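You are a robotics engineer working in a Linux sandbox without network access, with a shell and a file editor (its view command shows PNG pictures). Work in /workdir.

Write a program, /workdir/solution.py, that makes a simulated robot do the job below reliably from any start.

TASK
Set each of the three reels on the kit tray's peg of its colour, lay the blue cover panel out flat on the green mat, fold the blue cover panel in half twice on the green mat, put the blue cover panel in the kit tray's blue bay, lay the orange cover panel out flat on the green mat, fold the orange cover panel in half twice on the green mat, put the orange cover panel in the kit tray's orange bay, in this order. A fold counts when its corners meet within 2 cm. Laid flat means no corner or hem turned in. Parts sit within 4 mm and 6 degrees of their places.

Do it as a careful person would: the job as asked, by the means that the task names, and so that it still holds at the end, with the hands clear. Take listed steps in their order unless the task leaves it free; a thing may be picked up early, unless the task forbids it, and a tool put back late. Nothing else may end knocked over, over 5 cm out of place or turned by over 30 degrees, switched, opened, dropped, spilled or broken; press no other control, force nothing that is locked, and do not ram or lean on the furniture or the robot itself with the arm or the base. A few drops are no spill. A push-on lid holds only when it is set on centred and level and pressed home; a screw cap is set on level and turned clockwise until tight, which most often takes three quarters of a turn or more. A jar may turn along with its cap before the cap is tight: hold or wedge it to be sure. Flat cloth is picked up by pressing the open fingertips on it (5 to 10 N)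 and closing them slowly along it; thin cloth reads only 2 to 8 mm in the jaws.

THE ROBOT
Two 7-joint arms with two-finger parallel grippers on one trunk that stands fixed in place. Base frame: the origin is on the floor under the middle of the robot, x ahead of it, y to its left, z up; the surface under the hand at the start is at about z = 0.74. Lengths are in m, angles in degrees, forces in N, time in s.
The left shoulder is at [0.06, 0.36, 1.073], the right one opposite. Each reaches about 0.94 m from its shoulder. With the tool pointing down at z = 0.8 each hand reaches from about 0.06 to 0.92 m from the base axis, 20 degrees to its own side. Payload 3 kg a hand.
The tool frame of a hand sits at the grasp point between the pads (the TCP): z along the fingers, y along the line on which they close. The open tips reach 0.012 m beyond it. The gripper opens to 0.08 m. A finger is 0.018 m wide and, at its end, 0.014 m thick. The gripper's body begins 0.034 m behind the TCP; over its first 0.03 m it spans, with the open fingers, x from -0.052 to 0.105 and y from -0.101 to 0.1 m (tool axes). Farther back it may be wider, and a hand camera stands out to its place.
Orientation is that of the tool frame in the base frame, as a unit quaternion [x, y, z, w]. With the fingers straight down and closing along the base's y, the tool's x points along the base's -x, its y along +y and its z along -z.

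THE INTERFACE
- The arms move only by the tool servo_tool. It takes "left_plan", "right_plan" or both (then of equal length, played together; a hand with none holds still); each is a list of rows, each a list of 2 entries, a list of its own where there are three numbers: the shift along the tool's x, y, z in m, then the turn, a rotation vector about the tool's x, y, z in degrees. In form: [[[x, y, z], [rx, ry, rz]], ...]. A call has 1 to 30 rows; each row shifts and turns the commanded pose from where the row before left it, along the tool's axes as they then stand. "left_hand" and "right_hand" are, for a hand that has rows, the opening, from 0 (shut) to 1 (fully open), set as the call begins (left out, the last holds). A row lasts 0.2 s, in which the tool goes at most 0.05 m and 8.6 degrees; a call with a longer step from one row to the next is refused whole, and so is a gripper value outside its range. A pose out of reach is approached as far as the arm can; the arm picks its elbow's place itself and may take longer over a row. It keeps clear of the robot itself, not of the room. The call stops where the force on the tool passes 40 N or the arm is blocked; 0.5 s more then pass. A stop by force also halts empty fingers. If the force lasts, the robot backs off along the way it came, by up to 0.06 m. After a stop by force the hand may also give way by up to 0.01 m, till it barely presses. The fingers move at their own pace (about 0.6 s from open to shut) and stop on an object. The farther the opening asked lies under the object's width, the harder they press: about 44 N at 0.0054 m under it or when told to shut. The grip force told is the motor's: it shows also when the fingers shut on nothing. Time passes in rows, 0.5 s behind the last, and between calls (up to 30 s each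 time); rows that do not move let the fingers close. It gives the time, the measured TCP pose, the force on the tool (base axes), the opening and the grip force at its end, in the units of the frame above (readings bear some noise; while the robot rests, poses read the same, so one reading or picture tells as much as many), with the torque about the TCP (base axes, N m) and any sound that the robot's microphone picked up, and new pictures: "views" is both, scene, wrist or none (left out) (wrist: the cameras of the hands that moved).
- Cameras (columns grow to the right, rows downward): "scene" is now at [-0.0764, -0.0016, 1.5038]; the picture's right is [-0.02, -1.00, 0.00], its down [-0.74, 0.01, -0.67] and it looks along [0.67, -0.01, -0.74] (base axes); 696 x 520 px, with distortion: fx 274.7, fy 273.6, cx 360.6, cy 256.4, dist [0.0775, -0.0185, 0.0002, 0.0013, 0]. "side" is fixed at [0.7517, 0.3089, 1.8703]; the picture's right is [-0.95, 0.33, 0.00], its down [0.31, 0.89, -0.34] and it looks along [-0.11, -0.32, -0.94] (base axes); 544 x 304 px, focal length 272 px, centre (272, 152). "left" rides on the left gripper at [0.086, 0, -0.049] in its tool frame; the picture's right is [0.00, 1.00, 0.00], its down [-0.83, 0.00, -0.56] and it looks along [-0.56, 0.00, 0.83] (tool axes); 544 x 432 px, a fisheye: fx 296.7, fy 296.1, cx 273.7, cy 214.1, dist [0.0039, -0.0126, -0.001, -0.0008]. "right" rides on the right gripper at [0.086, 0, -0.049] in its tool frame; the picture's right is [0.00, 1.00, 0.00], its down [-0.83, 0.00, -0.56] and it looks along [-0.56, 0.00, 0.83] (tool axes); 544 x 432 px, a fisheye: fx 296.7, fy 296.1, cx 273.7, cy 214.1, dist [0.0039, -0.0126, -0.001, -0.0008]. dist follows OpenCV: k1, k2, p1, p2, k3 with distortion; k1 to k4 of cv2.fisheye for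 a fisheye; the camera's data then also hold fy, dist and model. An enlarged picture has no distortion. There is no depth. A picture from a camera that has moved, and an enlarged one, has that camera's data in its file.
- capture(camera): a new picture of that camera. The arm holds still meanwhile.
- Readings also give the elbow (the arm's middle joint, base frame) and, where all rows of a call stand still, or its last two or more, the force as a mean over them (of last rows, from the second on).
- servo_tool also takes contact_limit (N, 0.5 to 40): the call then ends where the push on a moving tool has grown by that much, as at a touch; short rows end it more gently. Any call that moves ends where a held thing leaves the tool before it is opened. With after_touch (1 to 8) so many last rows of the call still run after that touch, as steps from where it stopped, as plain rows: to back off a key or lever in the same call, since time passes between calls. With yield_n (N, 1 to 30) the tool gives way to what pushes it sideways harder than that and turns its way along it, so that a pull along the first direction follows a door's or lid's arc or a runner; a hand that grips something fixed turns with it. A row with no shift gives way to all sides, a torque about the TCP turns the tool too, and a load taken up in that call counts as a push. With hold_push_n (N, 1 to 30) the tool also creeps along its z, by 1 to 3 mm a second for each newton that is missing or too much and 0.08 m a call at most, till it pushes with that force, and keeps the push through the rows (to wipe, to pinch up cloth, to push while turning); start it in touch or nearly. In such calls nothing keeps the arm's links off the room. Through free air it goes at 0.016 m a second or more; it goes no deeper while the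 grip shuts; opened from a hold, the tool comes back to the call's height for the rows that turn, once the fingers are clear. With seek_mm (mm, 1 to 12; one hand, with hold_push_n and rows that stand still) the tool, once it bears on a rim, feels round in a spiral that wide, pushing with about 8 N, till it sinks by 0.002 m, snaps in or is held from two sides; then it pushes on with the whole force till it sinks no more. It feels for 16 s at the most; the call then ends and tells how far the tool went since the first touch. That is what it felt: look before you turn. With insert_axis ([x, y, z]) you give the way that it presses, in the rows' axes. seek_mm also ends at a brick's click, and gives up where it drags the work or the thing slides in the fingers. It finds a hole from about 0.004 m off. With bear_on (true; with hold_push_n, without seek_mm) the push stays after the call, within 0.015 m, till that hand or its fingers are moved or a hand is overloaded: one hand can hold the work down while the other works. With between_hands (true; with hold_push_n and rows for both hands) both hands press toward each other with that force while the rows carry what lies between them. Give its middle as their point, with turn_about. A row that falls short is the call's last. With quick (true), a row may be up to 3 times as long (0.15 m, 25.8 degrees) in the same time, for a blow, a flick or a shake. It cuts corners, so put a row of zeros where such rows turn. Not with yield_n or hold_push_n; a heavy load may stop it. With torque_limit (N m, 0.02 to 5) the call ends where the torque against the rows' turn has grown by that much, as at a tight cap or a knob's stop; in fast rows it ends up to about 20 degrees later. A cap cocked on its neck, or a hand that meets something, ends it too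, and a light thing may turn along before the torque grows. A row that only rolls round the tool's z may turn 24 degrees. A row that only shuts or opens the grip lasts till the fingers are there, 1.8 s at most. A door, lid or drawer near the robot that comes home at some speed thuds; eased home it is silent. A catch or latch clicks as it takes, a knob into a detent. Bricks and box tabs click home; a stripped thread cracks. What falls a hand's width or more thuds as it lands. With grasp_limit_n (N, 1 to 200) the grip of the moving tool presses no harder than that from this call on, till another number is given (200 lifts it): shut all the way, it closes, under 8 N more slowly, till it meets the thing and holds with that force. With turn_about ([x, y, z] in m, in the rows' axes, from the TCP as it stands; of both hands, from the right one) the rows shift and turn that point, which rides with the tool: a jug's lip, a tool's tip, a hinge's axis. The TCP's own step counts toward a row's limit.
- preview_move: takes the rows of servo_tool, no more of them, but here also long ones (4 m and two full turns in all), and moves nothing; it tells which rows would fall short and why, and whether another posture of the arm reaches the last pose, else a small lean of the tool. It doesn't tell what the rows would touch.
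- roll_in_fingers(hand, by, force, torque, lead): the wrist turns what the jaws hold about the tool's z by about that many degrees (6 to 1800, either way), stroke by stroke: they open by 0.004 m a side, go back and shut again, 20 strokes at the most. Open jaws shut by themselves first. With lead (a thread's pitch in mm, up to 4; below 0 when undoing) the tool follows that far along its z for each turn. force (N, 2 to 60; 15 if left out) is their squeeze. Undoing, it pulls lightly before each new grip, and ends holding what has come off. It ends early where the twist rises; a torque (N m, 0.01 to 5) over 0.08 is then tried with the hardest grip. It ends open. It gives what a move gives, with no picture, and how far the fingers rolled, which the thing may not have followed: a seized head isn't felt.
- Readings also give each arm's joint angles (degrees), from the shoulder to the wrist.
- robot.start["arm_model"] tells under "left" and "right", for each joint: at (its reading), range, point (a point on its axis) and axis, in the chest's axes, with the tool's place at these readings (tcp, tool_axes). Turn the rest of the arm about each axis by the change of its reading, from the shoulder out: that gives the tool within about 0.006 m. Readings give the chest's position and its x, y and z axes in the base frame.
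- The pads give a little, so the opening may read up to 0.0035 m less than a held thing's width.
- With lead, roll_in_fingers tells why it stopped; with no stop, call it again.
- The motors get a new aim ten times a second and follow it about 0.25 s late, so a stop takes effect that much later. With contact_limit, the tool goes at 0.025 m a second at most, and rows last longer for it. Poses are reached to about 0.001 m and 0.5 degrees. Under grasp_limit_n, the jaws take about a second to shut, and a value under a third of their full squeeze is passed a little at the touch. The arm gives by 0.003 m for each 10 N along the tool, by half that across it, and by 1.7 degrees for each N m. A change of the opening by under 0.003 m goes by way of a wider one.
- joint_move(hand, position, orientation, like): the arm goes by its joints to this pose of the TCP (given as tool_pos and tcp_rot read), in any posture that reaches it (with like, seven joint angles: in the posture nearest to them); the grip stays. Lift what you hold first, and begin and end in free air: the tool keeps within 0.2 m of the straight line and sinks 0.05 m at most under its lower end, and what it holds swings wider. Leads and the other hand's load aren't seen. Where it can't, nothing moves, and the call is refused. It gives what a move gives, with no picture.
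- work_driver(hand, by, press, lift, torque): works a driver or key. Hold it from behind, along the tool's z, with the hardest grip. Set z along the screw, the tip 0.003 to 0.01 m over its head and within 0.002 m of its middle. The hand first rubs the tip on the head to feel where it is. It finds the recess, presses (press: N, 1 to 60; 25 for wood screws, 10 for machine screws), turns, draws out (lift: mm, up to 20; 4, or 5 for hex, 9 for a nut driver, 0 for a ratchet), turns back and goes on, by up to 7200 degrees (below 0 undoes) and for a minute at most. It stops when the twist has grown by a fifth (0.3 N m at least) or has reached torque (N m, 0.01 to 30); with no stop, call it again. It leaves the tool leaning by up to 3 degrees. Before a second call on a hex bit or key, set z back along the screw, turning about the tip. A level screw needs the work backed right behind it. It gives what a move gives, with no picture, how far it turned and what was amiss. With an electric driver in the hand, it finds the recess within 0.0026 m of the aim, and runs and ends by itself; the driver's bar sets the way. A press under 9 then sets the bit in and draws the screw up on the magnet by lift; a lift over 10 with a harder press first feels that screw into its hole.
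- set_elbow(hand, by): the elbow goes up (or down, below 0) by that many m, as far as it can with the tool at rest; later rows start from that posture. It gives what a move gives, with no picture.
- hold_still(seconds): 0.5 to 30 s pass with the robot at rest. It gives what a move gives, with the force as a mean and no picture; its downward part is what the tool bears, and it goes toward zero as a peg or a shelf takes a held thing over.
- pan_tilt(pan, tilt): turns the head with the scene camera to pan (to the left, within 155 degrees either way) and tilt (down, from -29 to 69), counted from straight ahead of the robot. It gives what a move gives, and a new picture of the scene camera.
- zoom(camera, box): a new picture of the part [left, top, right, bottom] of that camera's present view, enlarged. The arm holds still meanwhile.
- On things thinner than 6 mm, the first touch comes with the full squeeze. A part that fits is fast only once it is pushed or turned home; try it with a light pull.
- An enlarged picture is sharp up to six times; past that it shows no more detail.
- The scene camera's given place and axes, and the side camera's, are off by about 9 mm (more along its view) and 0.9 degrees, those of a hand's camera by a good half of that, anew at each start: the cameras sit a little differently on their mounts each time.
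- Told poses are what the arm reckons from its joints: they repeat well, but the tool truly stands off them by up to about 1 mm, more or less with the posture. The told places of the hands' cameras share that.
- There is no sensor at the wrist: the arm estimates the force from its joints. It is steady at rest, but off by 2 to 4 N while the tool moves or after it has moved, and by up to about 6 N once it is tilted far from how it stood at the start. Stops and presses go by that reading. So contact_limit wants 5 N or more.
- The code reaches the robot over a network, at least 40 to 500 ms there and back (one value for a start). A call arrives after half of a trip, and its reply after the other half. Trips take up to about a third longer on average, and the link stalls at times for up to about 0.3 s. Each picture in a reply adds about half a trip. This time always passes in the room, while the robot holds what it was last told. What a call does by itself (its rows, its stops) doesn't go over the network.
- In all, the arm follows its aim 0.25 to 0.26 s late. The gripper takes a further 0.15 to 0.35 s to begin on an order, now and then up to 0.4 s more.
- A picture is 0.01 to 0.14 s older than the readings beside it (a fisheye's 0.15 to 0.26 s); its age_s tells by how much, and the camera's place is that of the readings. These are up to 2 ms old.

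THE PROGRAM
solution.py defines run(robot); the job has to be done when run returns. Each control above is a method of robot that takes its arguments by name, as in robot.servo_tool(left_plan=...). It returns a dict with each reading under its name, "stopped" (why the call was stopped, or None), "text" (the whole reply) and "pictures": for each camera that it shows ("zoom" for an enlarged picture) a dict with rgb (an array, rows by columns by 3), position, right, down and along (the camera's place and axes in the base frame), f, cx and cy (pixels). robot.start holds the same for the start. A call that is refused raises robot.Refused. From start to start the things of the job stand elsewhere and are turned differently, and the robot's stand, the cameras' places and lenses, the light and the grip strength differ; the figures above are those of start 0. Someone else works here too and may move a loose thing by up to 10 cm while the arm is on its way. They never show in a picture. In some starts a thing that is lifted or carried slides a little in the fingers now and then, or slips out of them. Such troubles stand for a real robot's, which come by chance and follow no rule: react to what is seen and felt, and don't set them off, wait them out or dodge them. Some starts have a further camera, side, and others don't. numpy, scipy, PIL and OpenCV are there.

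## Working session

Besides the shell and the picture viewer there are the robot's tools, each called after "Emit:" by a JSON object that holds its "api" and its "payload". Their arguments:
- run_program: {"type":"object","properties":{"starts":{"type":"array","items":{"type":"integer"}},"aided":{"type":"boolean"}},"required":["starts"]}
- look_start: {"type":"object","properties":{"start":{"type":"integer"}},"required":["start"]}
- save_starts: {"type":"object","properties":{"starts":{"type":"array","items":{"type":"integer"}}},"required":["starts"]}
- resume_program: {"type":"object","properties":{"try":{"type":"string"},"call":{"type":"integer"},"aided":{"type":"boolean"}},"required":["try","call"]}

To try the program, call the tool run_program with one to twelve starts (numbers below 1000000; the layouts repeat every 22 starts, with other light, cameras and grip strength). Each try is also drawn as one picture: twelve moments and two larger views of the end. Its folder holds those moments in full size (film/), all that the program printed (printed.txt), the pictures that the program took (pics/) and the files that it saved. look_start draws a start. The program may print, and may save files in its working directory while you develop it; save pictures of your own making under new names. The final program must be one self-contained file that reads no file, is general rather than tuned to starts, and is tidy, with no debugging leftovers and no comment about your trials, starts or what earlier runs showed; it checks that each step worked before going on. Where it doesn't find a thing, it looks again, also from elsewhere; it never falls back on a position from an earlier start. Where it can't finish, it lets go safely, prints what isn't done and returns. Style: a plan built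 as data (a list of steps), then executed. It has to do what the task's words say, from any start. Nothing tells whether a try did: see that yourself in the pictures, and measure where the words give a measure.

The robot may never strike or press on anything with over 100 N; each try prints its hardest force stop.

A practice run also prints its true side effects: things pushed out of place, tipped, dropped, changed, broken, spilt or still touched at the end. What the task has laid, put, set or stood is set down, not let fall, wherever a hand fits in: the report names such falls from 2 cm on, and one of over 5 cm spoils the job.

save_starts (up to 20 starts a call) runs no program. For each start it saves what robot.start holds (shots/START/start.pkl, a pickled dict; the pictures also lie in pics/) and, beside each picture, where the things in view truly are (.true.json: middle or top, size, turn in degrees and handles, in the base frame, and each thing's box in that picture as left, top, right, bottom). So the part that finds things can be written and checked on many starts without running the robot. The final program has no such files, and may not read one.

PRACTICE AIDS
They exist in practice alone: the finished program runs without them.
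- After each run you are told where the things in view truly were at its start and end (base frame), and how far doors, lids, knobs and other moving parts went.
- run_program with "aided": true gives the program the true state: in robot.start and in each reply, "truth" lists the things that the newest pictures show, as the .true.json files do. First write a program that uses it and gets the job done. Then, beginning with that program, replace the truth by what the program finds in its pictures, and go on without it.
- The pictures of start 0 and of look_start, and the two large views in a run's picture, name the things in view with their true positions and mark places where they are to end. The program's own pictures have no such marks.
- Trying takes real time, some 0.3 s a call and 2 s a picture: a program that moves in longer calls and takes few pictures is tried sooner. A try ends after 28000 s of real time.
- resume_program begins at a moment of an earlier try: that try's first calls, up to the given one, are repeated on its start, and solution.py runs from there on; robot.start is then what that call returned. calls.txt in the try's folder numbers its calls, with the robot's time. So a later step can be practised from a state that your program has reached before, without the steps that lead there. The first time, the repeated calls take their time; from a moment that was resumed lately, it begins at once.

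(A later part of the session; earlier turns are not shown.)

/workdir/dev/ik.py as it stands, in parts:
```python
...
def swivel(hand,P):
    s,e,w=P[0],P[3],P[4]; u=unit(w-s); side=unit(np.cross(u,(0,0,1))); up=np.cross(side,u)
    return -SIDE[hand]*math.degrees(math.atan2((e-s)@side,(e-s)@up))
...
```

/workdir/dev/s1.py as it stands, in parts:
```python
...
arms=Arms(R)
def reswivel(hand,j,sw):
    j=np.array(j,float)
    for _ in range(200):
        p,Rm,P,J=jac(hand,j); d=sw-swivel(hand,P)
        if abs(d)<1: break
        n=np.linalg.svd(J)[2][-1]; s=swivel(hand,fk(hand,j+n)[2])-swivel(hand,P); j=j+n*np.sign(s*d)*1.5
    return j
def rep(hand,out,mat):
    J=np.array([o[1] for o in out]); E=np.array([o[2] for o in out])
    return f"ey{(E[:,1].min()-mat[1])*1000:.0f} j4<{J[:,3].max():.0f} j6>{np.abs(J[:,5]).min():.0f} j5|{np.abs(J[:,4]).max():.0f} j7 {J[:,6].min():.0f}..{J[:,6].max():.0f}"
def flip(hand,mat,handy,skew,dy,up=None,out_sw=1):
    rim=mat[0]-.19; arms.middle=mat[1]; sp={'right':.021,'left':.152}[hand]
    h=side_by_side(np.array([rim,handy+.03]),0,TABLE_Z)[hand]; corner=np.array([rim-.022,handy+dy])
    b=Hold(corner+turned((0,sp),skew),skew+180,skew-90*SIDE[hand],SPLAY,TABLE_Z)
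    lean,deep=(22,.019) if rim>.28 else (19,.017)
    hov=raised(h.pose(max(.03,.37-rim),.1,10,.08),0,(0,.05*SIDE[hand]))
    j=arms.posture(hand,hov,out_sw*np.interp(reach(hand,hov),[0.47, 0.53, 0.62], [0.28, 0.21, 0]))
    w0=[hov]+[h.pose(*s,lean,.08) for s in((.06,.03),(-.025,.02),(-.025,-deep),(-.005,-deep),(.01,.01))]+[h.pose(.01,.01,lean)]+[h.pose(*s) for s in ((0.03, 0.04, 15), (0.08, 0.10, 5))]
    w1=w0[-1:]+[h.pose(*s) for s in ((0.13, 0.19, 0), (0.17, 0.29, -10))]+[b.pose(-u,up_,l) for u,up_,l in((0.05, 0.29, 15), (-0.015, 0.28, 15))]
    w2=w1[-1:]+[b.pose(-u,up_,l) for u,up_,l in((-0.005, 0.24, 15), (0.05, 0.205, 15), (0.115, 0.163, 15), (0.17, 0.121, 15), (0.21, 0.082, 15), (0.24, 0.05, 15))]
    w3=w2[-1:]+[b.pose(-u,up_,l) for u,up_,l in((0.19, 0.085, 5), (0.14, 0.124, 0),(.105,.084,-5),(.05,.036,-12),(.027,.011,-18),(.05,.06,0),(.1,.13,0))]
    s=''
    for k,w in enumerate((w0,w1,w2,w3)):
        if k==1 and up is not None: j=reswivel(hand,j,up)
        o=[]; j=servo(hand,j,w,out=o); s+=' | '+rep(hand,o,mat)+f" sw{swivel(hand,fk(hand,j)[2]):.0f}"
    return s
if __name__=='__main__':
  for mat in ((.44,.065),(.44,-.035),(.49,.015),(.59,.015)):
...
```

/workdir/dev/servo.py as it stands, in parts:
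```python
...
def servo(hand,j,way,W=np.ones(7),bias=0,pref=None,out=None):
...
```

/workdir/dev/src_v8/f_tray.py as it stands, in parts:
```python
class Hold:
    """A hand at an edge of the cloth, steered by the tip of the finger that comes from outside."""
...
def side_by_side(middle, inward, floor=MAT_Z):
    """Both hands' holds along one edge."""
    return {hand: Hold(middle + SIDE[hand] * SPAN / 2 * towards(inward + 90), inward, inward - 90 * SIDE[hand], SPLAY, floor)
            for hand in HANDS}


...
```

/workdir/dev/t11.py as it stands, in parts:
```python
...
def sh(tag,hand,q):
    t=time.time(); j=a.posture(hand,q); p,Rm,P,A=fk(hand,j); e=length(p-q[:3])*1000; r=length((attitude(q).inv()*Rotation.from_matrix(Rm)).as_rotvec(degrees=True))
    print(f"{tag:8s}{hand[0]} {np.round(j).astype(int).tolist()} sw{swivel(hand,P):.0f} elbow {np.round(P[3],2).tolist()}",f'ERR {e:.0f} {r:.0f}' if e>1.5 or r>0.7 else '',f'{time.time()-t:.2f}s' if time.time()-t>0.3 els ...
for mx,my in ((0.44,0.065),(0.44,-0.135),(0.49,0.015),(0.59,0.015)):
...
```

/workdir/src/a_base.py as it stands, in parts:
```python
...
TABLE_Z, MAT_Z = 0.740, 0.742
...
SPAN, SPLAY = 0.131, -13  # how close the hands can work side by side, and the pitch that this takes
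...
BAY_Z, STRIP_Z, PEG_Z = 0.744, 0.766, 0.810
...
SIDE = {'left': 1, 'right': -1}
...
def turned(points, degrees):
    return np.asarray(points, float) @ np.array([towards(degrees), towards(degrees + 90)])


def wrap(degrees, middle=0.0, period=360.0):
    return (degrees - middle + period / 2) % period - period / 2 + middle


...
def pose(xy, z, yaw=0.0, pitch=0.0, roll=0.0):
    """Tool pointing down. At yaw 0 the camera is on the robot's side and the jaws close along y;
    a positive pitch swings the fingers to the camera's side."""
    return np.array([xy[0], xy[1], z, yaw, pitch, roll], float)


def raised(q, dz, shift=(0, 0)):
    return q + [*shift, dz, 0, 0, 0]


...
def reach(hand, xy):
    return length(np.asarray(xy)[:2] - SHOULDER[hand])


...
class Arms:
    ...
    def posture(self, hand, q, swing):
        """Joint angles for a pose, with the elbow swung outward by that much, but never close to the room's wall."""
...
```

```bash
cd /workdir && cat > dev/s2.py <<'E'
from s1 import *
def stow(mat,tx,ty,inward,up,lean,turn_first):
    hand='right'; rim=mat[0]-.19; arms.middle=mat[1]
    h=Hold(np.array([rim,mat[1]+.075]),0,90,0,TABLE_Z); ln,deep=(22,.019) if rim>.28 else (19,.017)
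    hov=raised(h.pose(max(.03,.37-rim),.1,10,.08),0,(0,-.05))
    j=arms.posture(hand,hov,np.interp(reach(hand,hov),[0.47, 0.53, 0.62], [0.28, 0.21, 0]))
    w0=[hov]+[h.pose(*s,ln,.08) for s in((.06,.03),(-.025,.02),(-.025,-deep),(-.005,-deep),(.01,.01))]+[h.pose(.01,.01,ln)]+[h.pose(*s) for s in ((0.03, 0.04, 15), (0.07, 0.11, 5))]
    c=np.array([tx,mat[1]+ty])+turned((-.183,-.078),inward); d=Hold(c,inward+48,wrap(inward+138,40),0,BAY_Z)
    w1=w0[-1:]+[h.pose(.14,.23,0),h.pose(.14,.28,0),d.pose(.21,.28,0)]
    w2=w1[-1:]+[d.pose(*s) for s in((.215,.21,0),(.21,.18,.3*lean),(.15,.15,.6*lean),(.105,.108,.8*lean),(.065,.058,lean),(.04,.012,lean),(.03,.07,0))]
    s=''
    for k,w in enumerate((w0,w1,w2)):
        if k==1 or k==2 and turn_first: j=reswivel(hand,j,up)
        o=[]; j=servo(hand,j,w,out=o); s+=' | '+rep(hand,o,mat)+f" sw{swivel(hand,fk(hand,j)[2]):.0f}"
    return s
for mat in ((.44,.065),(.49,.015),(.59,-.085)):
    print(mat)
    for inward in (0,180):
        for tx in (.58,.61):
            for up,lean,tf in ((10,18,0),(10,10,0),(0,10,0),(10,10,1),(-10,10,1)): print('  ',inward,tx,up,lean,tf,stow(mat,tx,-.335,inward,up,lean,tf)[42 if up!=10 or lean!=18 else 0:])
for mat in ((.44,.065),(.44,-.135),(.49,.015),(.59,.015),(.59,-.085)):
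    handy=np.clip(0,mat[1]-.03,mat[1]+.1); dy=mat[1]+.075-handy
    print(mat,flip('right',mat,handy,-48,dy,12)); print('  L',flip('left',mat,handy,-48,dy,None))
E
python3 dev/s2.py
```

```text
(0.44, 0.065)
   0 0.58 10 18 0  | ey-338 j4<125 j6>38 j5|78 j7 3..40 sw26 | ey-399 j4<130 j6>36 j5|26 j7 -120..-9 sw-2 | ey-417 j4<164 j6>1 j5|113 j7 -239..-118 sw-1
   0 0.58 10 10 0  | ey-399 j4<130 j6>36 j5|26 j7 -120..-9 sw-2 | ey-451 j4<163 j6>0 j5|47 j7 -176..-118 sw-1
   0 0.58 0 10 0  | ey-413 j4<130 j6>33 j5|9 j7 -117..-20 sw1 | ey-411 j4<163 j6>5 j5|86 j7 -207..-118 sw-2
   0 0.58 10 10 1  | ey-399 j4<130 j6>36 j5|26 j7 -120..-9 sw-2 | ey-442 j4<162 j6>15 j5|93 j7 -207..-112 sw-9
   0 0.58 -10 10 1  | ey-433 j4<130 j6>33 j5|9 j7 -114..-32 sw6 | ey-462 j4<163 j6>0 j5|14 j7 -136..-113 sw1
   0 0.61 10 18 0  | ey-338 j4<125 j6>38 j5|78 j7 3..40 sw26 | ey-399 j4<126 j6>36 j5|26 j7 -120..-9 sw-0 | ey-662 j4<154 j6>0 j5|108 j7 -247..-117 sw55
   0 0.61 10 10 0  | ey-399 j4<126 j6>36 j5|26 j7 -120..-9 sw-0 | ey-449 j4<158 j6>0 j5|23 j7 -156..-117 sw-1
   0 0.61 0 10 0  | ey-400 j4<126 j6>33 j5|9 j7 -120..-20 sw0 | ey-397 j4<158 j6>3 j5|69 j7 -193..-120 sw-4
   0 0.61 10 10 1  | ey-399 j4<126 j6>36 j5|26 j7 -120..-9 sw-0 | ey-506 j4<157 j6>1 j5|56 j7 -112..-94 sw9
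   0 0.61 -10 10 1  | ey-401 j4<126 j6>33 j5|9 j7 -120..-32 sw0 | ey-355 j4<156 j6>18 j5|87 j7 -202..-127 sw-13
   180 0.58 10 18 0  | ey-338 j4<125 j6>38 j5|78 j7 3..40 sw26 | ey-426 j4<128 j6>36 j5|26 j7 -28..44 sw1 | ey-429 j4<123 j6>46 j5|16 j7 44..64 sw8
   180 0.58 10 10 0  | ey-426 j4<128 j6>36 j5|26 j7 -28..44 sw1 | ey-429 j4<123 j6>46 j5|13 j7 44..63 sw7
   180 0.58 0 10 0  | ey-413 j4<128 j6>33 j5|9 j7 -33..41 sw-2 | ey-411 j4<123 j6>46 j5|14 j7 39..51 sw-10
   180 0.58 10 10 1  | ey-426 j4<128 j6>36 j5|26 j7 -28..44 sw1 | ey-512 j4<123 j6>50 j5|43 j7 51..76 sw32
   180 0.58 -10 10 1  | ey-421 j4<128 j6>33 j5|9 j7 -40..38 sw-7 | ey-375 j4<123 j6>50 j5|37 j7 28..40 sw-28
   180 0.61 10 18 0  | ey-338 j4<125 j6>38 j5|78 j7 3..40 sw26 | ey-427 j4<126 j6>36 j5|26 j7 -28..44 sw1 | ey-430 j4<117 j6>50 j5|14 j7 44..61 sw7
   180 0.61 10 10 0  | ey-427 j4<126 j6>36 j5|26 j7 -28..44 sw1 | ey-430 j4<117 j6>49 j5|11 j7 44..60 sw6
   180 0.61 0 10 0  | ey-401 j4<126 j6>33 j5|9 j7 -33..39 sw-5 | ey-400 j4<117 j6>49 j5|16 j7 37..50 sw-12
   180 0.61 10 10 1  | ey-427 j4<126 j6>36 j5|26 j7 -28..44 sw1 | ey-487 j4<116 j6>51 j5|34 j7 51..70 sw26
   180 0.61 -10 10 1  | ey-399 j4<126 j6>33 j5|16 j7 -40..33 sw-14 | ey-372 j4<116 j6>51 j5|30 j7 31..44 sw-24
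(0.49, 0.015)
   0 0.58 10 18 0  | ey-379 j4<131 j6>51 j5|98 j7 10..41 sw47 | ey-351 j4<132 j6>34 j5|27 j7 -126..-15 sw-3 | ey-391 j4<164 j6>4 j5|102 j7 -237..-124 sw-1
   0 0.58 10 10 0 7 | ey-351 j4<132 j6>34 j5|27 j7 -126..-15 sw-3 | ey-419 j4<163 j6>0 j5|53 j7 -189..-124 sw-1
   0 0.58 0 10 0 7 | ey-375 j4<132 j6>31 j5|9 j7 -122..-27 sw2 | ey-373 j4<163 j6>7 j5|83 j7 -212..-122 sw-2
   0 0.58 10 10 1 7 | ey-351 j4<132 j6>34 j5|27 j7 -126..-15 sw-3 | ey-404 j4<162 j6>15 j5|90 j7 -213..-117 sw-8
   0 0.58 -10 10 1 7 | ey-411 j4<132 j6>31 j5|11 j7 -116..-40 sw10 | ey-439 j4<164 j6>1 j5|18 j7 -153..-124 sw0
   0 0.61 10 18 0  | ey-379 j4<131 j6>51 j5|98 j7 10..41 sw47 | ey-355 j4<128 j6>34 j5|27 j7 -126..-15 sw-1 | ey-440 j4<158 j6>0 j5|90 j7 -229..-123 sw-1
   0 0.61 10 10 0 7 | ey-355 j4<128 j6>34 j5|27 j7 -126..-15 sw-1 | ey-423 j4<158 j6>1 j5|26 j7 -167..-123 sw-1
   0 0.61 0 10 0 7 | ey-362 j4<129 j6>31 j5|9 j7 -124..-27 sw1 | ey-360 j4<158 j6>6 j5|69 j7 -200..-125 sw-4
   0 0.61 10 10 1 7 | ey-355 j4<128 j6>34 j5|27 j7 -126..-15 sw-1 | ey-395 j4<156 j6>19 j5|85 j7 -208..-119 sw-14
   0 0.61 -10 10 1 7 | ey-374 j4<129 j6>31 j5|10 j7 -122..-40 sw3 | ey-477 j4<157 j6>0 j5|48 j7 -131..-109 sw8
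   180 0.58 10 18 0  | ey-379 j4<131 j6>51 j5|98 j7 10..41 sw47 | ey-387 j4<128 j6>34 j5|27 j7 -34..39 sw1 | ey-396 j4<123 j6>45 j5|20 j7 39..63 sw10
   180 0.58 10 10 0 7 | ey-387 j4<128 j6>34 j5|27 j7 -34..39 sw1 | ey-397 j4<123 j6>45 j5|17 j7 39..61 sw9
   180 0.58 0 10 0 7 | ey-373 j4<129 j6>31 j5|9 j7 -40..36 sw-2 | ey-372 j4<123 j6>45 j5|12 j7 34..48 sw-9
   180 0.58 10 10 1 7 | ey-387 j4<128 j6>34 j5|27 j7 -34..39 sw1 | ey-475 j4<122 j6>50 j5|44 j7 46..74 sw32
   180 0.58 -10 10 1 7 | ey-377 j4<129 j6>31 j5|10 j7 -47..32 sw-8 | ey-336 j4<122 j6>49 j5|36 j7 24..35 sw-27
   180 0.61 10 18 0  | ey-379 j4<131 j6>51 j5|98 j7 10..41 sw47 | ey-392 j4<128 j6>34 j5|27 j7 -34..40 sw2 | ey-398 j4<116 j6>49 j5|18 j7 40..60 sw10
   180 0.61 10 10 0 7 | ey-392 j4<128 j6>34 j5|27 j7 -34..40 sw2 | ey-399 j4<116 j6>49 j5|15 j7 40..59 sw9
   180 0.61 0 10 0 7 | ey-364 j4<129 j6>31 j5|9 j7 -40..35 sw-4 | ey-363 j4<116 j6>49 j5|14 j7 33..47 sw-10
   180 0.61 10 10 1 7 | ey-392 j4<128 j6>34 j5|27 j7 -34..40 sw2 | ey-450 j4<116 j6>51 j5|35 j7 46..67 sw25
   180 0.61 -10 10 1 7 | ey-355 j4<129 j6>31 j5|17 j7 -47..27 sw-15 | ey-333 j4<116 j6>51 j5|30 j7 26..40 sw-23
(0.59, -0.085)
   0 0.58 10 18 0  | ey-374 j4<136 j6>52 j5|108 j7 -3..30 sw52 | ey-253 j4<135 j6>32 j5|27 j7 -139..-30 sw-4 | ey-346 j4<160 j6>9 j5|78 j7 -230..-137 sw-1
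   0 0.58 10 10 0 52 | ey-253 j4<135 j6>32 j5|27 j7 -139..-30 sw-4 | ey-355 j4<160 j6>2 j5|42 j7 -195..-137 sw-1
   0 0.58 0 10 0 52 | ey-287 j4<135 j6>29 j5|8 j7 -134..-43 sw3 | ey-288 j4<160 j6>11 j5|71 j7 -216..-134 sw-4
   0 0.58 10 10 1 52 | ey-253 j4<135 j6>32 j5|27 j7 -139..-30 sw-4 | ey-317 j4<159 j6>17 j5|80 j7 -221..-128 sw-10
   0 0.58 -10 10 1 52 | ey-338 j4<135 j6>29 j5|14 j7 -125..-57 sw13 | ey-380 j4<160 j6>0 j5|20 j7 -175..-138 sw0
   0 0.61 10 18 0  | ey-374 j4<136 j6>52 j5|108 j7 -3..30 sw52 | ey-262 j4<130 j6>32 j5|27 j7 -138..-30 sw-2 | ey-376 j4<155 j6>6 j5|62 j7 -216..-135 sw-1
   0 0.61 10 10 0 52 | ey-262 j4<130 j6>32 j5|27 j7 -138..-30 sw-2 | ey-366 j4<155 j6>3 j5|23 j7 -178..-135 sw-0
   0 0.61 0 10 0 52 | ey-279 j4<131 j6>29 j5|8 j7 -135..-43 sw1 | ey-301 j4<155 j6>11 j5|60 j7 -206..-135 sw-5
   0 0.61 10 10 1 52 | ey-262 j4<130 j6>32 j5|27 j7 -138..-30 sw-2 | ey-313 j4<153 j6>22 j5|78 j7 -217..-129 sw-15
   0 0.61 -10 10 1 52 | ey-303 j4<131 j6>29 j5|12 j7 -131..-57 sw6 | ey-412 j4<155 j6>3 j5|25 j7 -146..-130 sw6
   180 0.58 10 18 0  | ey-374 j4<136 j6>52 j5|108 j7 -3..30 sw52 | ey-313 j4<130 j6>32 j5|27 j7 -47..30 sw2 | ey-329 j4<119 j6>45 j5|24 j7 30..58 sw11
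   180 0.58 10 10 0 52 | ey-313 j4<130 j6>32 j5|27 j7 -47..30 sw2 | ey-330 j4<119 j6>45 j5|20 j7 30..55 sw10
   180 0.58 0 10 0 52 | ey-290 j4<131 j6>29 j5|8 j7 -53..26 sw-3 | ey-290 j4<119 j6>44 j5|11 j7 23..40 sw-8
   180 0.58 10 10 1 52 | ey-313 j4<130 j6>32 j5|27 j7 -47..30 sw2 | ey-390 j4<119 j6>50 j5|41 j7 36..65 sw28
   180 0.58 -10 10 1 52 | ey-271 j4<131 j6>29 j5|14 j7 -61..19 sw-13 | ey-254 j4<119 j6>49 j5|33 j7 15..29 sw-24
   180 0.61 10 18 0  | ey-374 j4<136 j6>52 j5|108 j7 -3..30 sw52 | ey-321 j4<130 j6>32 j5|27 j7 -47..31 sw3 | ey-332 j4<113 j6>49 j5|21 j7 31..55 sw11
   180 0.61 10 10 0 52 | ey-321 j4<130 j6>32 j5|27 j7 -47..31 sw3 | ey-334 j4<113 j6>49 j5|18 j7 31..53 sw10
   180 0.61 0 10 0 52 | ey-286 j4<131 j6>29 j5|8 j7 -53..25 sw-5 | ey-285 j4<113 j6>48 j5|13 j7 23..40 sw-10
   180 0.61 10 10 1 52 | ey-321 j4<130 j6>32 j5|27 j7 -47..31 sw3 | ey-372 j4<113 j6>52 j5|33 j7 36..60 sw22
   180 0.61 -10 10 1 52 | ey-249 j4<131 j6>29 j5|21 j7 -61..15 sw-19 | ey-261 j4<112 j6>51 j5|26 j7 17..33 sw-20
(0.44, 0.065)  | ey-478 j4<151 j6>20 j5|123 j7 7..60 sw31 | ey-515 j4<152 j6>11 j5|41 j7 -30..31 sw7 | ey-378 j4<145 j6>20 j5|87 j7 -67..28 sw-21 | ey-251 j4<143 j6>20 j5|85 j7 -64..3 sw-24
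  L  | ey497 j4<170 j6>40 j5|141 j7 -8..36 sw58 | ey528 j4<163 j6>45 j5|88 j7 -65..-0 sw81 | ey407 j4<149 j6>83 j5|67 j7 -66..-64 sw75 | ey421 j4<159 j6>49 j5|108 j7 -74..-65 sw77
(0.44, -0.135)  | ey-433 j4<163 j6>43 j5|134 j7 1..43 sw59 | ey-441 j4<166 j6>9 j5|47 j7 -30..34 sw27 | ey-400 j4<172 j6>5 j5|31 j7 -14..34 sw23 | ey-322 j4<172 j6>0 j5|101 j7 -12..99 sw7
  L  | ey610 j4<162 j6>44 j5|132 j7 3..44 sw59 | ey596 j4<155 j6>48 j5|89 j7 -50..9 sw75 | ey417 j4<133 j6>83 j5|60 j7 -64..-48 sw73 | ey434 j4<142 j6>42 j5|110 j7 -63..-37 sw70
(0.49, 0.015)  | ey-476 j4<152 j6>24 j5|129 j7 4..52 sw38 | ey-450 j4<152 j6>11 j5|31 j7 -42..24 sw11 | ey-365 j4<148 j6>19 j5|84 j7 -72..22 sw-25 | ey-201 j4<144 j6>20 j5|83 j7 -70..-9 sw-24
  L  | ey512 j4<162 j6>42 j5|137 j7 -1..36 sw58 | ey543 j4<152 j6>46 j5|85 j7 -64..-1 sw78 | ey391 j4<139 j6>85 j5|64 j7 -70..-64 sw74 | ey406 j4<149 j6>47 j5|104 j7 -70..-66 sw75
(0.59, 0.015)  | ey-477 j4<141 j6>25 j5|125 j7 -11..39 sw41 | ey-366 j4<138 j6>16 j5|27 j7 -59..-1 sw0 | ey-381 j4<135 j6>16 j5|18 j7 -15..3 sw22 | ey-371 j4<135 j6>12 j5|54 j7 -13..59 sw7
  L  | ey521 j4<149 j6>42 j5|131 j7 -11..23 sw60 | ey500 j4<137 j6>49 j5|79 j7 -74..-13 sw74 | ey317 j4<121 j6>91 j5|63 j7 -84..-73 sw73 | ey340 j4<134 j6>49 j5|93 j7 -83..-75 sw74
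(0.59, -0.085)  | ey-431 j4<142 j6>38 j5|126 j7 -7..31 sw54 | ey-266 j4<140 j6>16 j5|49 j7 -59..-28 sw-22 | ey-312 j4<144 j6>17 j5|49 j7 -35..-29 sw18 | ey-303 j4<147 j6>4 j5|64 j7 -33..65 sw5
  L  | ey621 j4<149 j6>42 j5|131 j7 -11..23 sw60 | ey532 j4<137 j6>49 j5|79 j7 -69..-13 sw72 | ey251 j4<113 j6>92 j5|59 j7 -89..-67 sw69 | ey315 j4<127 j6>41 j5|91 j7 -87..-65 sw68
```

```bash
cd /workdir && cat > dev/s3.py <<'E'
from s1 import *
from multiprocessing import Pool
def flip(a):
    hand,mat,skew,yc,up=a
    handy=np.clip(0,mat[1]-.03,mat[1]+.1); rim=mat[0]-.19; arms.middle=mat[1]; sp={'right':.021,'left':.152}[hand]
    h=side_by_side(np.array([rim,handy+.003]),0,TABLE_Z)[hand]; corner=np.array([rim-.022,yc])
    b=Hold(corner+turned((0,sp),skew),skew,skew-90*SIDE[hand],SPLAY,TABLE_Z)
    lean,deep=(22,.019) if rim>.28 else (19,.017)
    hov=raised(h.pose(max(.03,.37-rim),.1,10,.08),0,(0,.05*SIDE[hand]))
    j=arms.posture(hand,hov,np.interp(reach(hand,hov),[0.47, 0.53, 0.62], [0.28, 0.21, 0]))
    w0=[hov]+[h.pose(*s,lean,.08) for s in((.06,.03),(-.025,.02),(-.025,-deep),(-.005,-deep),(.01,.01))]+[h.pose(.01,.01,lean)]+[h.pose(*s) for s in ((0.03, 0.04, 15), (0.08, 0.10, 5))]
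    side=yc-(handy-.083)
    w1=w0[-1:]+[h.pose(.13,.19,0,aside=side*.4),h.pose(.15,.29,-10,aside=side*.9)]+[b.pose(-.015,.28,-15)]
    w2=w1[-1:]+[b.pose(*s) for s in((-0.005, 0.24, -15), (0.05, 0.205, -15), (0.115, 0.163, -12), (0.17, 0.121, -10), (0.21, 0.082, -8))]
    w3=w2[-1:]+[b.pose(*s) for s in((0.16, 0.118, 0),(.108,.084,5),(.055,.036,12),(.03,.011,18),(.05,.06,0),(.1,.13,0))]
    s=''; O=[]
    for k,w in enumerate((w0,w1,w2,w3)):
        if k==1:
            P=fk(hand,j)[2]; s=f'sw{swivel(hand,P):.0f}'
            if up is not None and swivel(hand,P)>up: j=reswivel(hand,j,up); s+=f" by{(fk(hand,j)[2][3][2]-P[3][2])*1000:.0f}"
        o=[]; j=servo(hand,j,w,out=o)
        if k: O+=o
    return rep(hand,O,mat)+f" j4>{min(o[1][3] for o in O):.0f} ei{max(o[2][1] for o in O):.2f} "+s
if __name__=='__main__':
  for mat in ((.44,.065),(.44,-.035),(.44,-.135),(.49,.015),(.49,-.085),(.54,-.035),(.59,.015),(.59,-.085)):
    print(mat); jobs=[]
    for skew,yc in ((-48,mat[1]+.075),(-35,mat[1]+.06),(-35,max(.03,mat[1]+.06) if mat[1]<-.05 else mat[1]+.03)):
        jobs+=[('right',mat,skew,yc,up) for up in (None,25,12)]+[('left',mat,skew,yc,None)]
    R_=Pool(6).map(flip,jobs)
    for a,r in zip(jobs,R_): print('  ',a[0][0],a[2],f'{a[3]-mat[1]:.3f}',a[4],r)
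E
python3 dev/s3.py | sed -E 's/j5\|[0-9]+ j7 [-0-9.]+ //'; cat > dev/s4.py <<'E'
exec(open('dev/s2.py').read().split('for mat in')[0])
for mat in ((.44,.065),(.49,.015),(.44,-.135)):
    for tx in (.66,.70,.74):
        for up,lean in ((10,18),(10,12),(0,15)): print(mat,tx,up,lean,stow(mat,tx,-.335,0,up,lean,0).split(' | ',2)[2])
E
python3 dev/s4.py
```

```text
(0.44, 0.065)
   r -48 0.075 None ey-483 j4<152 j6>9 j4>111 ei-0.18 sw26
   r -48 0.075 25 ey-483 j4<152 j6>9 j4>111 ei-0.18 sw26 by0
   r -48 0.075 12 ey-443 j4<155 j6>5 j4>112 ei-0.16 sw26 by28
   l -48 0.075 None ey454 j4<161 j6>46 j4>122 ei0.68 sw58
   r -35 0.060 None ey-487 j4<152 j6>17 j4>114 ei-0.19 sw26
   r -35 0.060 25 ey-487 j4<152 j6>17 j4>114 ei-0.19 sw26 by0
   r -35 0.060 12 ey-448 j4<155 j6>10 j4>115 ei-0.16 sw26 by28
   l -35 0.060 None ey493 j4<163 j6>43 j4>127 ei0.68 sw58
   r -35 0.030 None ey-495 j4<152 j6>15 j4>118 ei-0.20 sw26
   r -35 0.030 25 ey-495 j4<152 j6>15 j4>118 ei-0.20 sw26 by0
   r -35 0.030 12 ey-459 j4<155 j6>10 j4>119 ei-0.18 sw26 by28
   l -35 0.030 None ey471 j4<162 j6>42 j4>125 ei0.67 sw58
(0.44, -0.035)
   r -48 0.075 None ey-467 j4<158 j6>12 j4>124 ei-0.25 sw45
   r -48 0.075 25 ey-432 j4<161 j6>3 j4>125 ei-0.22 sw45 by63
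   r -48 0.075 12 ey-404 j4<162 j6>0 j4>126 ei-0.13 sw45 by89
   l -48 0.075 None ey471 j4<156 j6>43 j4>111 ei0.63 sw59
   r -35 0.060 None ey-471 j4<155 j6>20 j4>126 ei-0.27 sw45
   r -35 0.060 25 ey-438 j4<157 j6>10 j4>127 ei-0.24 sw45 by63
   r -35 0.060 12 ey-419 j4<160 j6>7 j4>128 ei-0.22 sw45 by89
   l -35 0.060 None ey516 j4<157 j6>43 j4>118 ei0.63 sw59
   r -35 0.030 None ey-479 j4<158 j6>17 j4>129 ei-0.29 sw45
   r -35 0.030 25 ey-462 j4<161 j6>6 j4>130 ei-0.25 sw45 by63
   r -35 0.030 12 ey-452 j4<163 j6>4 j4>131 ei-0.23 sw45 by89
   l -35 0.030 None ey490 j4<156 j6>42 j4>114 ei0.61 sw59
(0.44, -0.135)
   r -48 0.075 None ey-455 j4<168 j6>28 j4>134 ei-0.35 sw58
   r -48 0.075 25 ey-415 j4<171 j6>0 j4>136 ei-0.18 sw58 by121
   r -48 0.075 12 ey-405 j4<172 j6>0 j4>137 ei-0.19 sw58 by148
   l -48 0.075 None ey478 j4<152 j6>43 j4>95 ei0.58 sw60
   r -35 0.060 None ey-462 j4<166 j6>31 j4>136 ei-0.39 sw58
   r -35 0.060 25 ey-436 j4<210 j6>0 j4>71 ei-0.14 sw58 by121
   r -35 0.060 12 ey-426 j4<169 j6>0 j4>138 ei-0.14 sw58 by148
   l -35 0.060 None ey529 j4<152 j6>43 j4>104 ei0.57 sw60
   r -35 0.165 None ey-430 j4<158 j6>32 j4>125 ei-0.29 sw58
   r -35 0.165 25 ey-352 j4<160 j6>10 j4>127 ei-0.23 sw58 by121
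   r -35 0.165 12 ey-323 j4<163 j6>7 j4>128 ei-0.22 sw58 by148
   l -35 0.165 None ey623 j4<157 j6>44 j4>118 ei0.63 sw60
(0.49, 0.015)
   r -48 0.075 None ey-475 j4<149 j6>12 j4>111 ei-0.22 sw34
   r -48 0.075 25 ey-452 j4<151 j6>9 j4>112 ei-0.20 sw34 by24
   r -48 0.075 12 ey-398 j4<154 j6>6 j4>113 ei-0.18 sw34 by51
   l -48 0.075 None ey446 j4<150 j6>45 j4>108 ei0.64 sw59
   r -35 0.060 None ey-477 j4<150 j6>20 j4>113 ei-0.23 sw34
   r -35 0.060 25 ey-455 j4<151 j6>15 j4>114 ei-0.21 sw34 by24
   r -35 0.060 12 ey-403 j4<154 j6>9 j4>115 ei-0.18 sw34 by51
   l -35 0.060 None ey488 j4<154 j6>42 j4>113 ei0.65 sw59
   r -35 0.030 None ey-484 j4<150 j6>17 j4>117 ei-0.24 sw34
   r -35 0.030 25 ey-463 j4<151 j6>13 j4>117 ei-0.23 sw34 by24
   r -35 0.030 12 ey-429 j4<154 j6>6 j4>119 ei-0.20 sw34 by51
   l -35 0.030 None ey464 j4<152 j6>42 j4>110 ei0.63 sw59
(0.49, -0.085)
   r -48 0.075 None ey-462 j4<156 j6>31 j4>121 ei-0.33 sw59
   r -48 0.075 25 ey-398 j4<161 j6>6 j4>124 ei-0.26 sw59 by120
   r -48 0.075 12 ey-380 j4<161 j6>0 j4>125 ei-0.12 sw59 by147
   l -48 0.075 None ey457 j4<150 j6>42 j4>94 ei0.59 sw59
   r -35 0.060 None ey-466 j4<154 j6>36 j4>123 ei-0.36 sw59
   r -35 0.060 25 ey-420 j4<158 j6>6 j4>125 ei-0.27 sw59 by120
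   r -35 0.060 12 ey-400 j4<159 j6>1 j4>126 ei-0.23 sw59 by147
   l -35 0.060 None ey505 j4<150 j6>40 j4>102 ei0.58 sw59
   r -35 0.115 None ey-449 j4<148 j6>37 j4>117 ei-0.31 sw59
   r -35 0.115 25 ey-369 j4<151 j6>11 j4>119 ei-0.24 sw59 by120
   r -35 0.115 12 ey-345 j4<154 j6>5 j4>120 ei-0.20 sw59 by147
   l -35 0.115 None ey552 j4<151 j6>41 j4>109 ei0.62 sw59
(0.54, -0.035)
   r -48 0.075 None ey-459 j4<145 j6>22 j4>108 ei-0.28 sw47
   r -48 0.075 25 ey-397 j4<148 j6>12 j4>110 ei-0.23 sw47 by68
   r -48 0.075 12 ey-353 j4<148 j6>7 j4>111 ei-0.19 sw47 by96
   l -48 0.075 None ey429 j4<143 j6>44 j4>91 ei0.60 sw59
   r -35 0.060 None ey-459 j4<143 j6>25 j4>110 ei-0.29 sw47
   r -35 0.060 25 ey-401 j4<145 j6>11 j4>111 ei-0.23 sw47 by68
   r -35 0.060 12 ey-369 j4<148 j6>5 j4>113 ei-0.18 sw47 by96
   l -35 0.060 None ey475 j4<143 j6>41 j4>98 ei0.61 sw59
   r -35 0.030 None ey-463 j4<147 j6>24 j4>113 ei-0.32 sw47
   r -35 0.030 25 ey-430 j4<149 j6>9 j4>115 ei-0.25 sw47 by68
   r -35 0.030 12 ey-397 j4<150 j6>2 j4>116 ei-0.19 sw47 by96
   l -35 0.030 None ey449 j4<143 j6>40 j4>94 ei0.58 sw59
(0.59, 0.015)
   r -48 0.075 None ey-467 j4<136 j6>22 j4>92 ei-0.23 sw37
   r -48 0.075 25 ey-423 j4<138 j6>17 j4>93 ei-0.20 sw37 by33
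   r -48 0.075 12 ey-355 j4<141 j6>12 j4>94 ei-0.16 sw37 by61
   l -48 0.075 None ey392 j4<136 j6>47 j4>85 ei0.62 sw60
   r -35 0.060 None ey-467 j4<136 j6>23 j4>94 ei-0.24 sw37
   r -35 0.060 25 ey-424 j4<138 j6>16 j4>95 ei-0.20 sw37 by33
   r -35 0.060 12 ey-356 j4<141 j6>10 j4>96 ei-0.15 sw37 by61
   l -35 0.060 None ey435 j4<139 j6>42 j4>91 ei0.63 sw60
   r -35 0.030 None ey-468 j4<136 j6>20 j4>99 ei-0.26 sw37
   r -35 0.030 25 ey-427 j4<138 j6>13 j4>99 ei-0.21 sw37 by33
   r -35 0.030 12 ey-357 j4<141 j6>7 j4>100 ei-0.16 sw37 by61
   l -35 0.030 None ey411 j4<137 j6>41 j4>88 ei0.61 sw60
(0.59, -0.085)
   r -48 0.075 None ey-452 j4<142 j6>36 j4>104 ei-0.36 sw59
   r -48 0.075 25 ey-347 j4<146 j6>9 j4>106 ei-0.24 sw59 by116
   r -48 0.075 12 ey-283 j4<147 j6>4 j4>107 ei-0.19 sw59 by144
   l -48 0.075 None ey396 j4<135 j6>44 j4>68 ei0.55 sw60
   r -35 0.060 None ey-448 j4<142 j6>36 j4>105 ei-0.38 sw59
   r -35 0.060 25 ey-368 j4<145 j6>7 j4>108 ei-0.24 sw59 by116
   r -35 0.060 12 ey-288 j4<145 j6>0 j4>108 ei-0.15 sw59 by144
   l -35 0.060 None ey450 j4<135 j6>40 j4>78 ei0.56 sw60
   r -35 0.115 None ey-434 j4<135 j6>38 j4>99 ei-0.34 sw59
   r -35 0.115 25 ey-329 j4<138 j6>12 j4>101 ei-0.22 sw59 by116
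   r -35 0.115 12 ey-262 j4<141 j6>5 j4>102 ei-0.16 sw59 by144
   l -35 0.115 None ey499 j4<136 j6>41 j4>86 ei0.60 sw60
(0.44, 0.065) 0.66 10 18 ey-403 j4<125 j6>36 j5|26 j7 -119..-9 sw3 | ey-500 j4<151 j6>1 j5|28 j7 -166..-117 sw-1
(0.44, 0.065) 0.66 10 12 ey-403 j4<125 j6>36 j5|26 j7 -119..-9 sw3 | ey-463 j4<150 j6>0 j5|11 j7 -147..-117 sw1
(0.44, 0.065) 0.66 0 15 ey-381 j4<126 j6>33 j5|9 j7 -123..-20 sw-2 | ey-414 j4<149 j6>4 j5|70 j7 -198..-123 sw-5
(0.44, 0.065) 0.7 10 18 ey-407 j4<125 j6>36 j5|26 j7 -118..-9 sw6 | ey-498 j4<145 j6>0 j5|11 j7 -152..-116 sw1
(0.44, 0.065) 0.7 10 12 ey-407 j4<125 j6>36 j5|26 j7 -118..-9 sw6 | ey-469 j4<143 j6>3 j5|9 j7 -139..-116 sw3
(0.44, 0.065) 0.7 0 15 ey-370 j4<126 j6>33 j5|9 j7 -124..-20 sw-3 | ey-423 j4<142 j6>5 j5|52 j7 -183..-125 sw-6
(0.44, 0.065) 0.74 10 18 ey-410 j4<125 j6>36 j5|26 j7 -117..-9 sw9 | ey-501 j4<138 j6>1 j5|12 j7 -143..-116 sw4
(0.44, 0.065) 0.74 10 12 ey-410 j4<125 j6>36 j5|26 j7 -117..-9 sw9 | ey-477 j4<136 j6>7 j5|12 j7 -134..-116 sw5
(0.44, 0.065) 0.74 0 15 ey-363 j4<126 j6>33 j5|9 j7 -126..-20 sw-4 | ey-425 j4<135 j6>8 j5|40 j7 -172..-126 sw-6
(0.49, 0.015) 0.66 10 18 ey-364 j4<128 j6>34 j5|27 j7 -124..-15 sw3 | ey-473 j4<150 j6>0 j5|30 j7 -175..-121 sw-1
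(0.49, 0.015) 0.66 10 12 ey-364 j4<128 j6>34 j5|27 j7 -124..-15 sw3 | ey-440 j4<150 j6>0 j5|12 j7 -154..-121 sw1
(0.49, 0.015) 0.66 0 15 ey-346 j4<129 j6>31 j5|9 j7 -127..-27 sw-1 | ey-380 j4<149 j6>7 j5|69 j7 -203..-127 sw-5
(0.49, 0.015) 0.7 10 18 ey-373 j4<128 j6>34 j5|27 j7 -122..-15 sw6 | ey-476 j4<144 j6>0 j5|11 j7 -158..-120 sw2
(0.49, 0.015) 0.7 10 12 ey-373 j4<128 j6>34 j5|27 j7 -122..-15 sw6 | ey-448 j4<143 j6>4 j5|10 j7 -144..-120 sw3
(0.49, 0.015) 0.7 0 15 ey-336 j4<129 j6>31 j5|9 j7 -129..-27 sw-2 | ey-392 j4<142 j6>7 j5|52 j7 -189..-129 sw-6
(0.49, 0.015) 0.74 10 18 ey-380 j4<128 j6>34 j5|27 j7 -121..-15 sw10 | ey-481 j4<137 j6>3 j5|14 j7 -148..-119 sw5
(0.49, 0.015) 0.74 10 12 ey-380 j4<128 j6>34 j5|27 j7 -121..-15 sw10 | ey-458 j4<135 j6>9 j5|14 j7 -138..-119 sw6
(0.49, 0.015) 0.74 0 15 ey-330 j4<129 j6>31 j5|9 j7 -130..-27 sw-3 | ey-397 j4<135 j6>10 j5|40 j7 -178..-130 sw-6
(0.44, -0.135) 0.66 10 18 ey-461 j4<156 j6>27 j5|56 j7 -105..-12 sw60 | ey-546 j4<137 j6>45 j5|87 j7 -116..-102 sw59
(0.44, -0.135) 0.66 10 12 ey-461 j4<156 j6>27 j5|56 j7 -105..-12 sw60 | ey-542 j4<137 j6>48 j5|86 j7 -112..-102 sw58
(0.44, -0.135) 0.66 0 15 ey-419 j4<158 j6>22 j5|44 j7 -111..-26 sw44 | ey-519 j4<138 j6>32 j5|76 j7 -116..-108 sw42
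(0.44, -0.135) 0.7 10 18 ey-443 j4<156 j6>27 j5|55 j7 -107..-12 sw58 | ey-545 j4<131 j6>43 j5|83 j7 -116..-104 sw57
(0.44, -0.135) 0.7 10 12 ey-443 j4<156 j6>27 j5|55 j7 -107..-12 sw58 | ey-538 j4<130 j6>47 j5|83 j7 -113..-104 sw57
(0.44, -0.135) 0.7 0 15 ey-403 j4<158 j6>22 j5|43 j7 -113..-26 sw43 | ey-513 j4<131 j6>32 j5|70 j7 -118..-110 sw40
(0.44, -0.135) 0.74 10 18 ey-424 j4<156 j6>27 j5|54 j7 -110..-12 sw57 | ey-539 j4<124 j6>43 j5|79 j7 -117..-107 sw55
(0.44, -0.135) 0.74 10 12 ey-424 j4<156 j6>27 j5|54 j7 -110..-12 sw57 | ey-531 j4<123 j6>47 j5|79 j7 -114..-107 sw55
(0.44, -0.135) 0.74 0 15 ey-388 j4<158 j6>22 j5|42 j7 -115..-26 sw43 | ey-505 j4<125 j6>32 j5|66 j7 -120..-112 sw40
```

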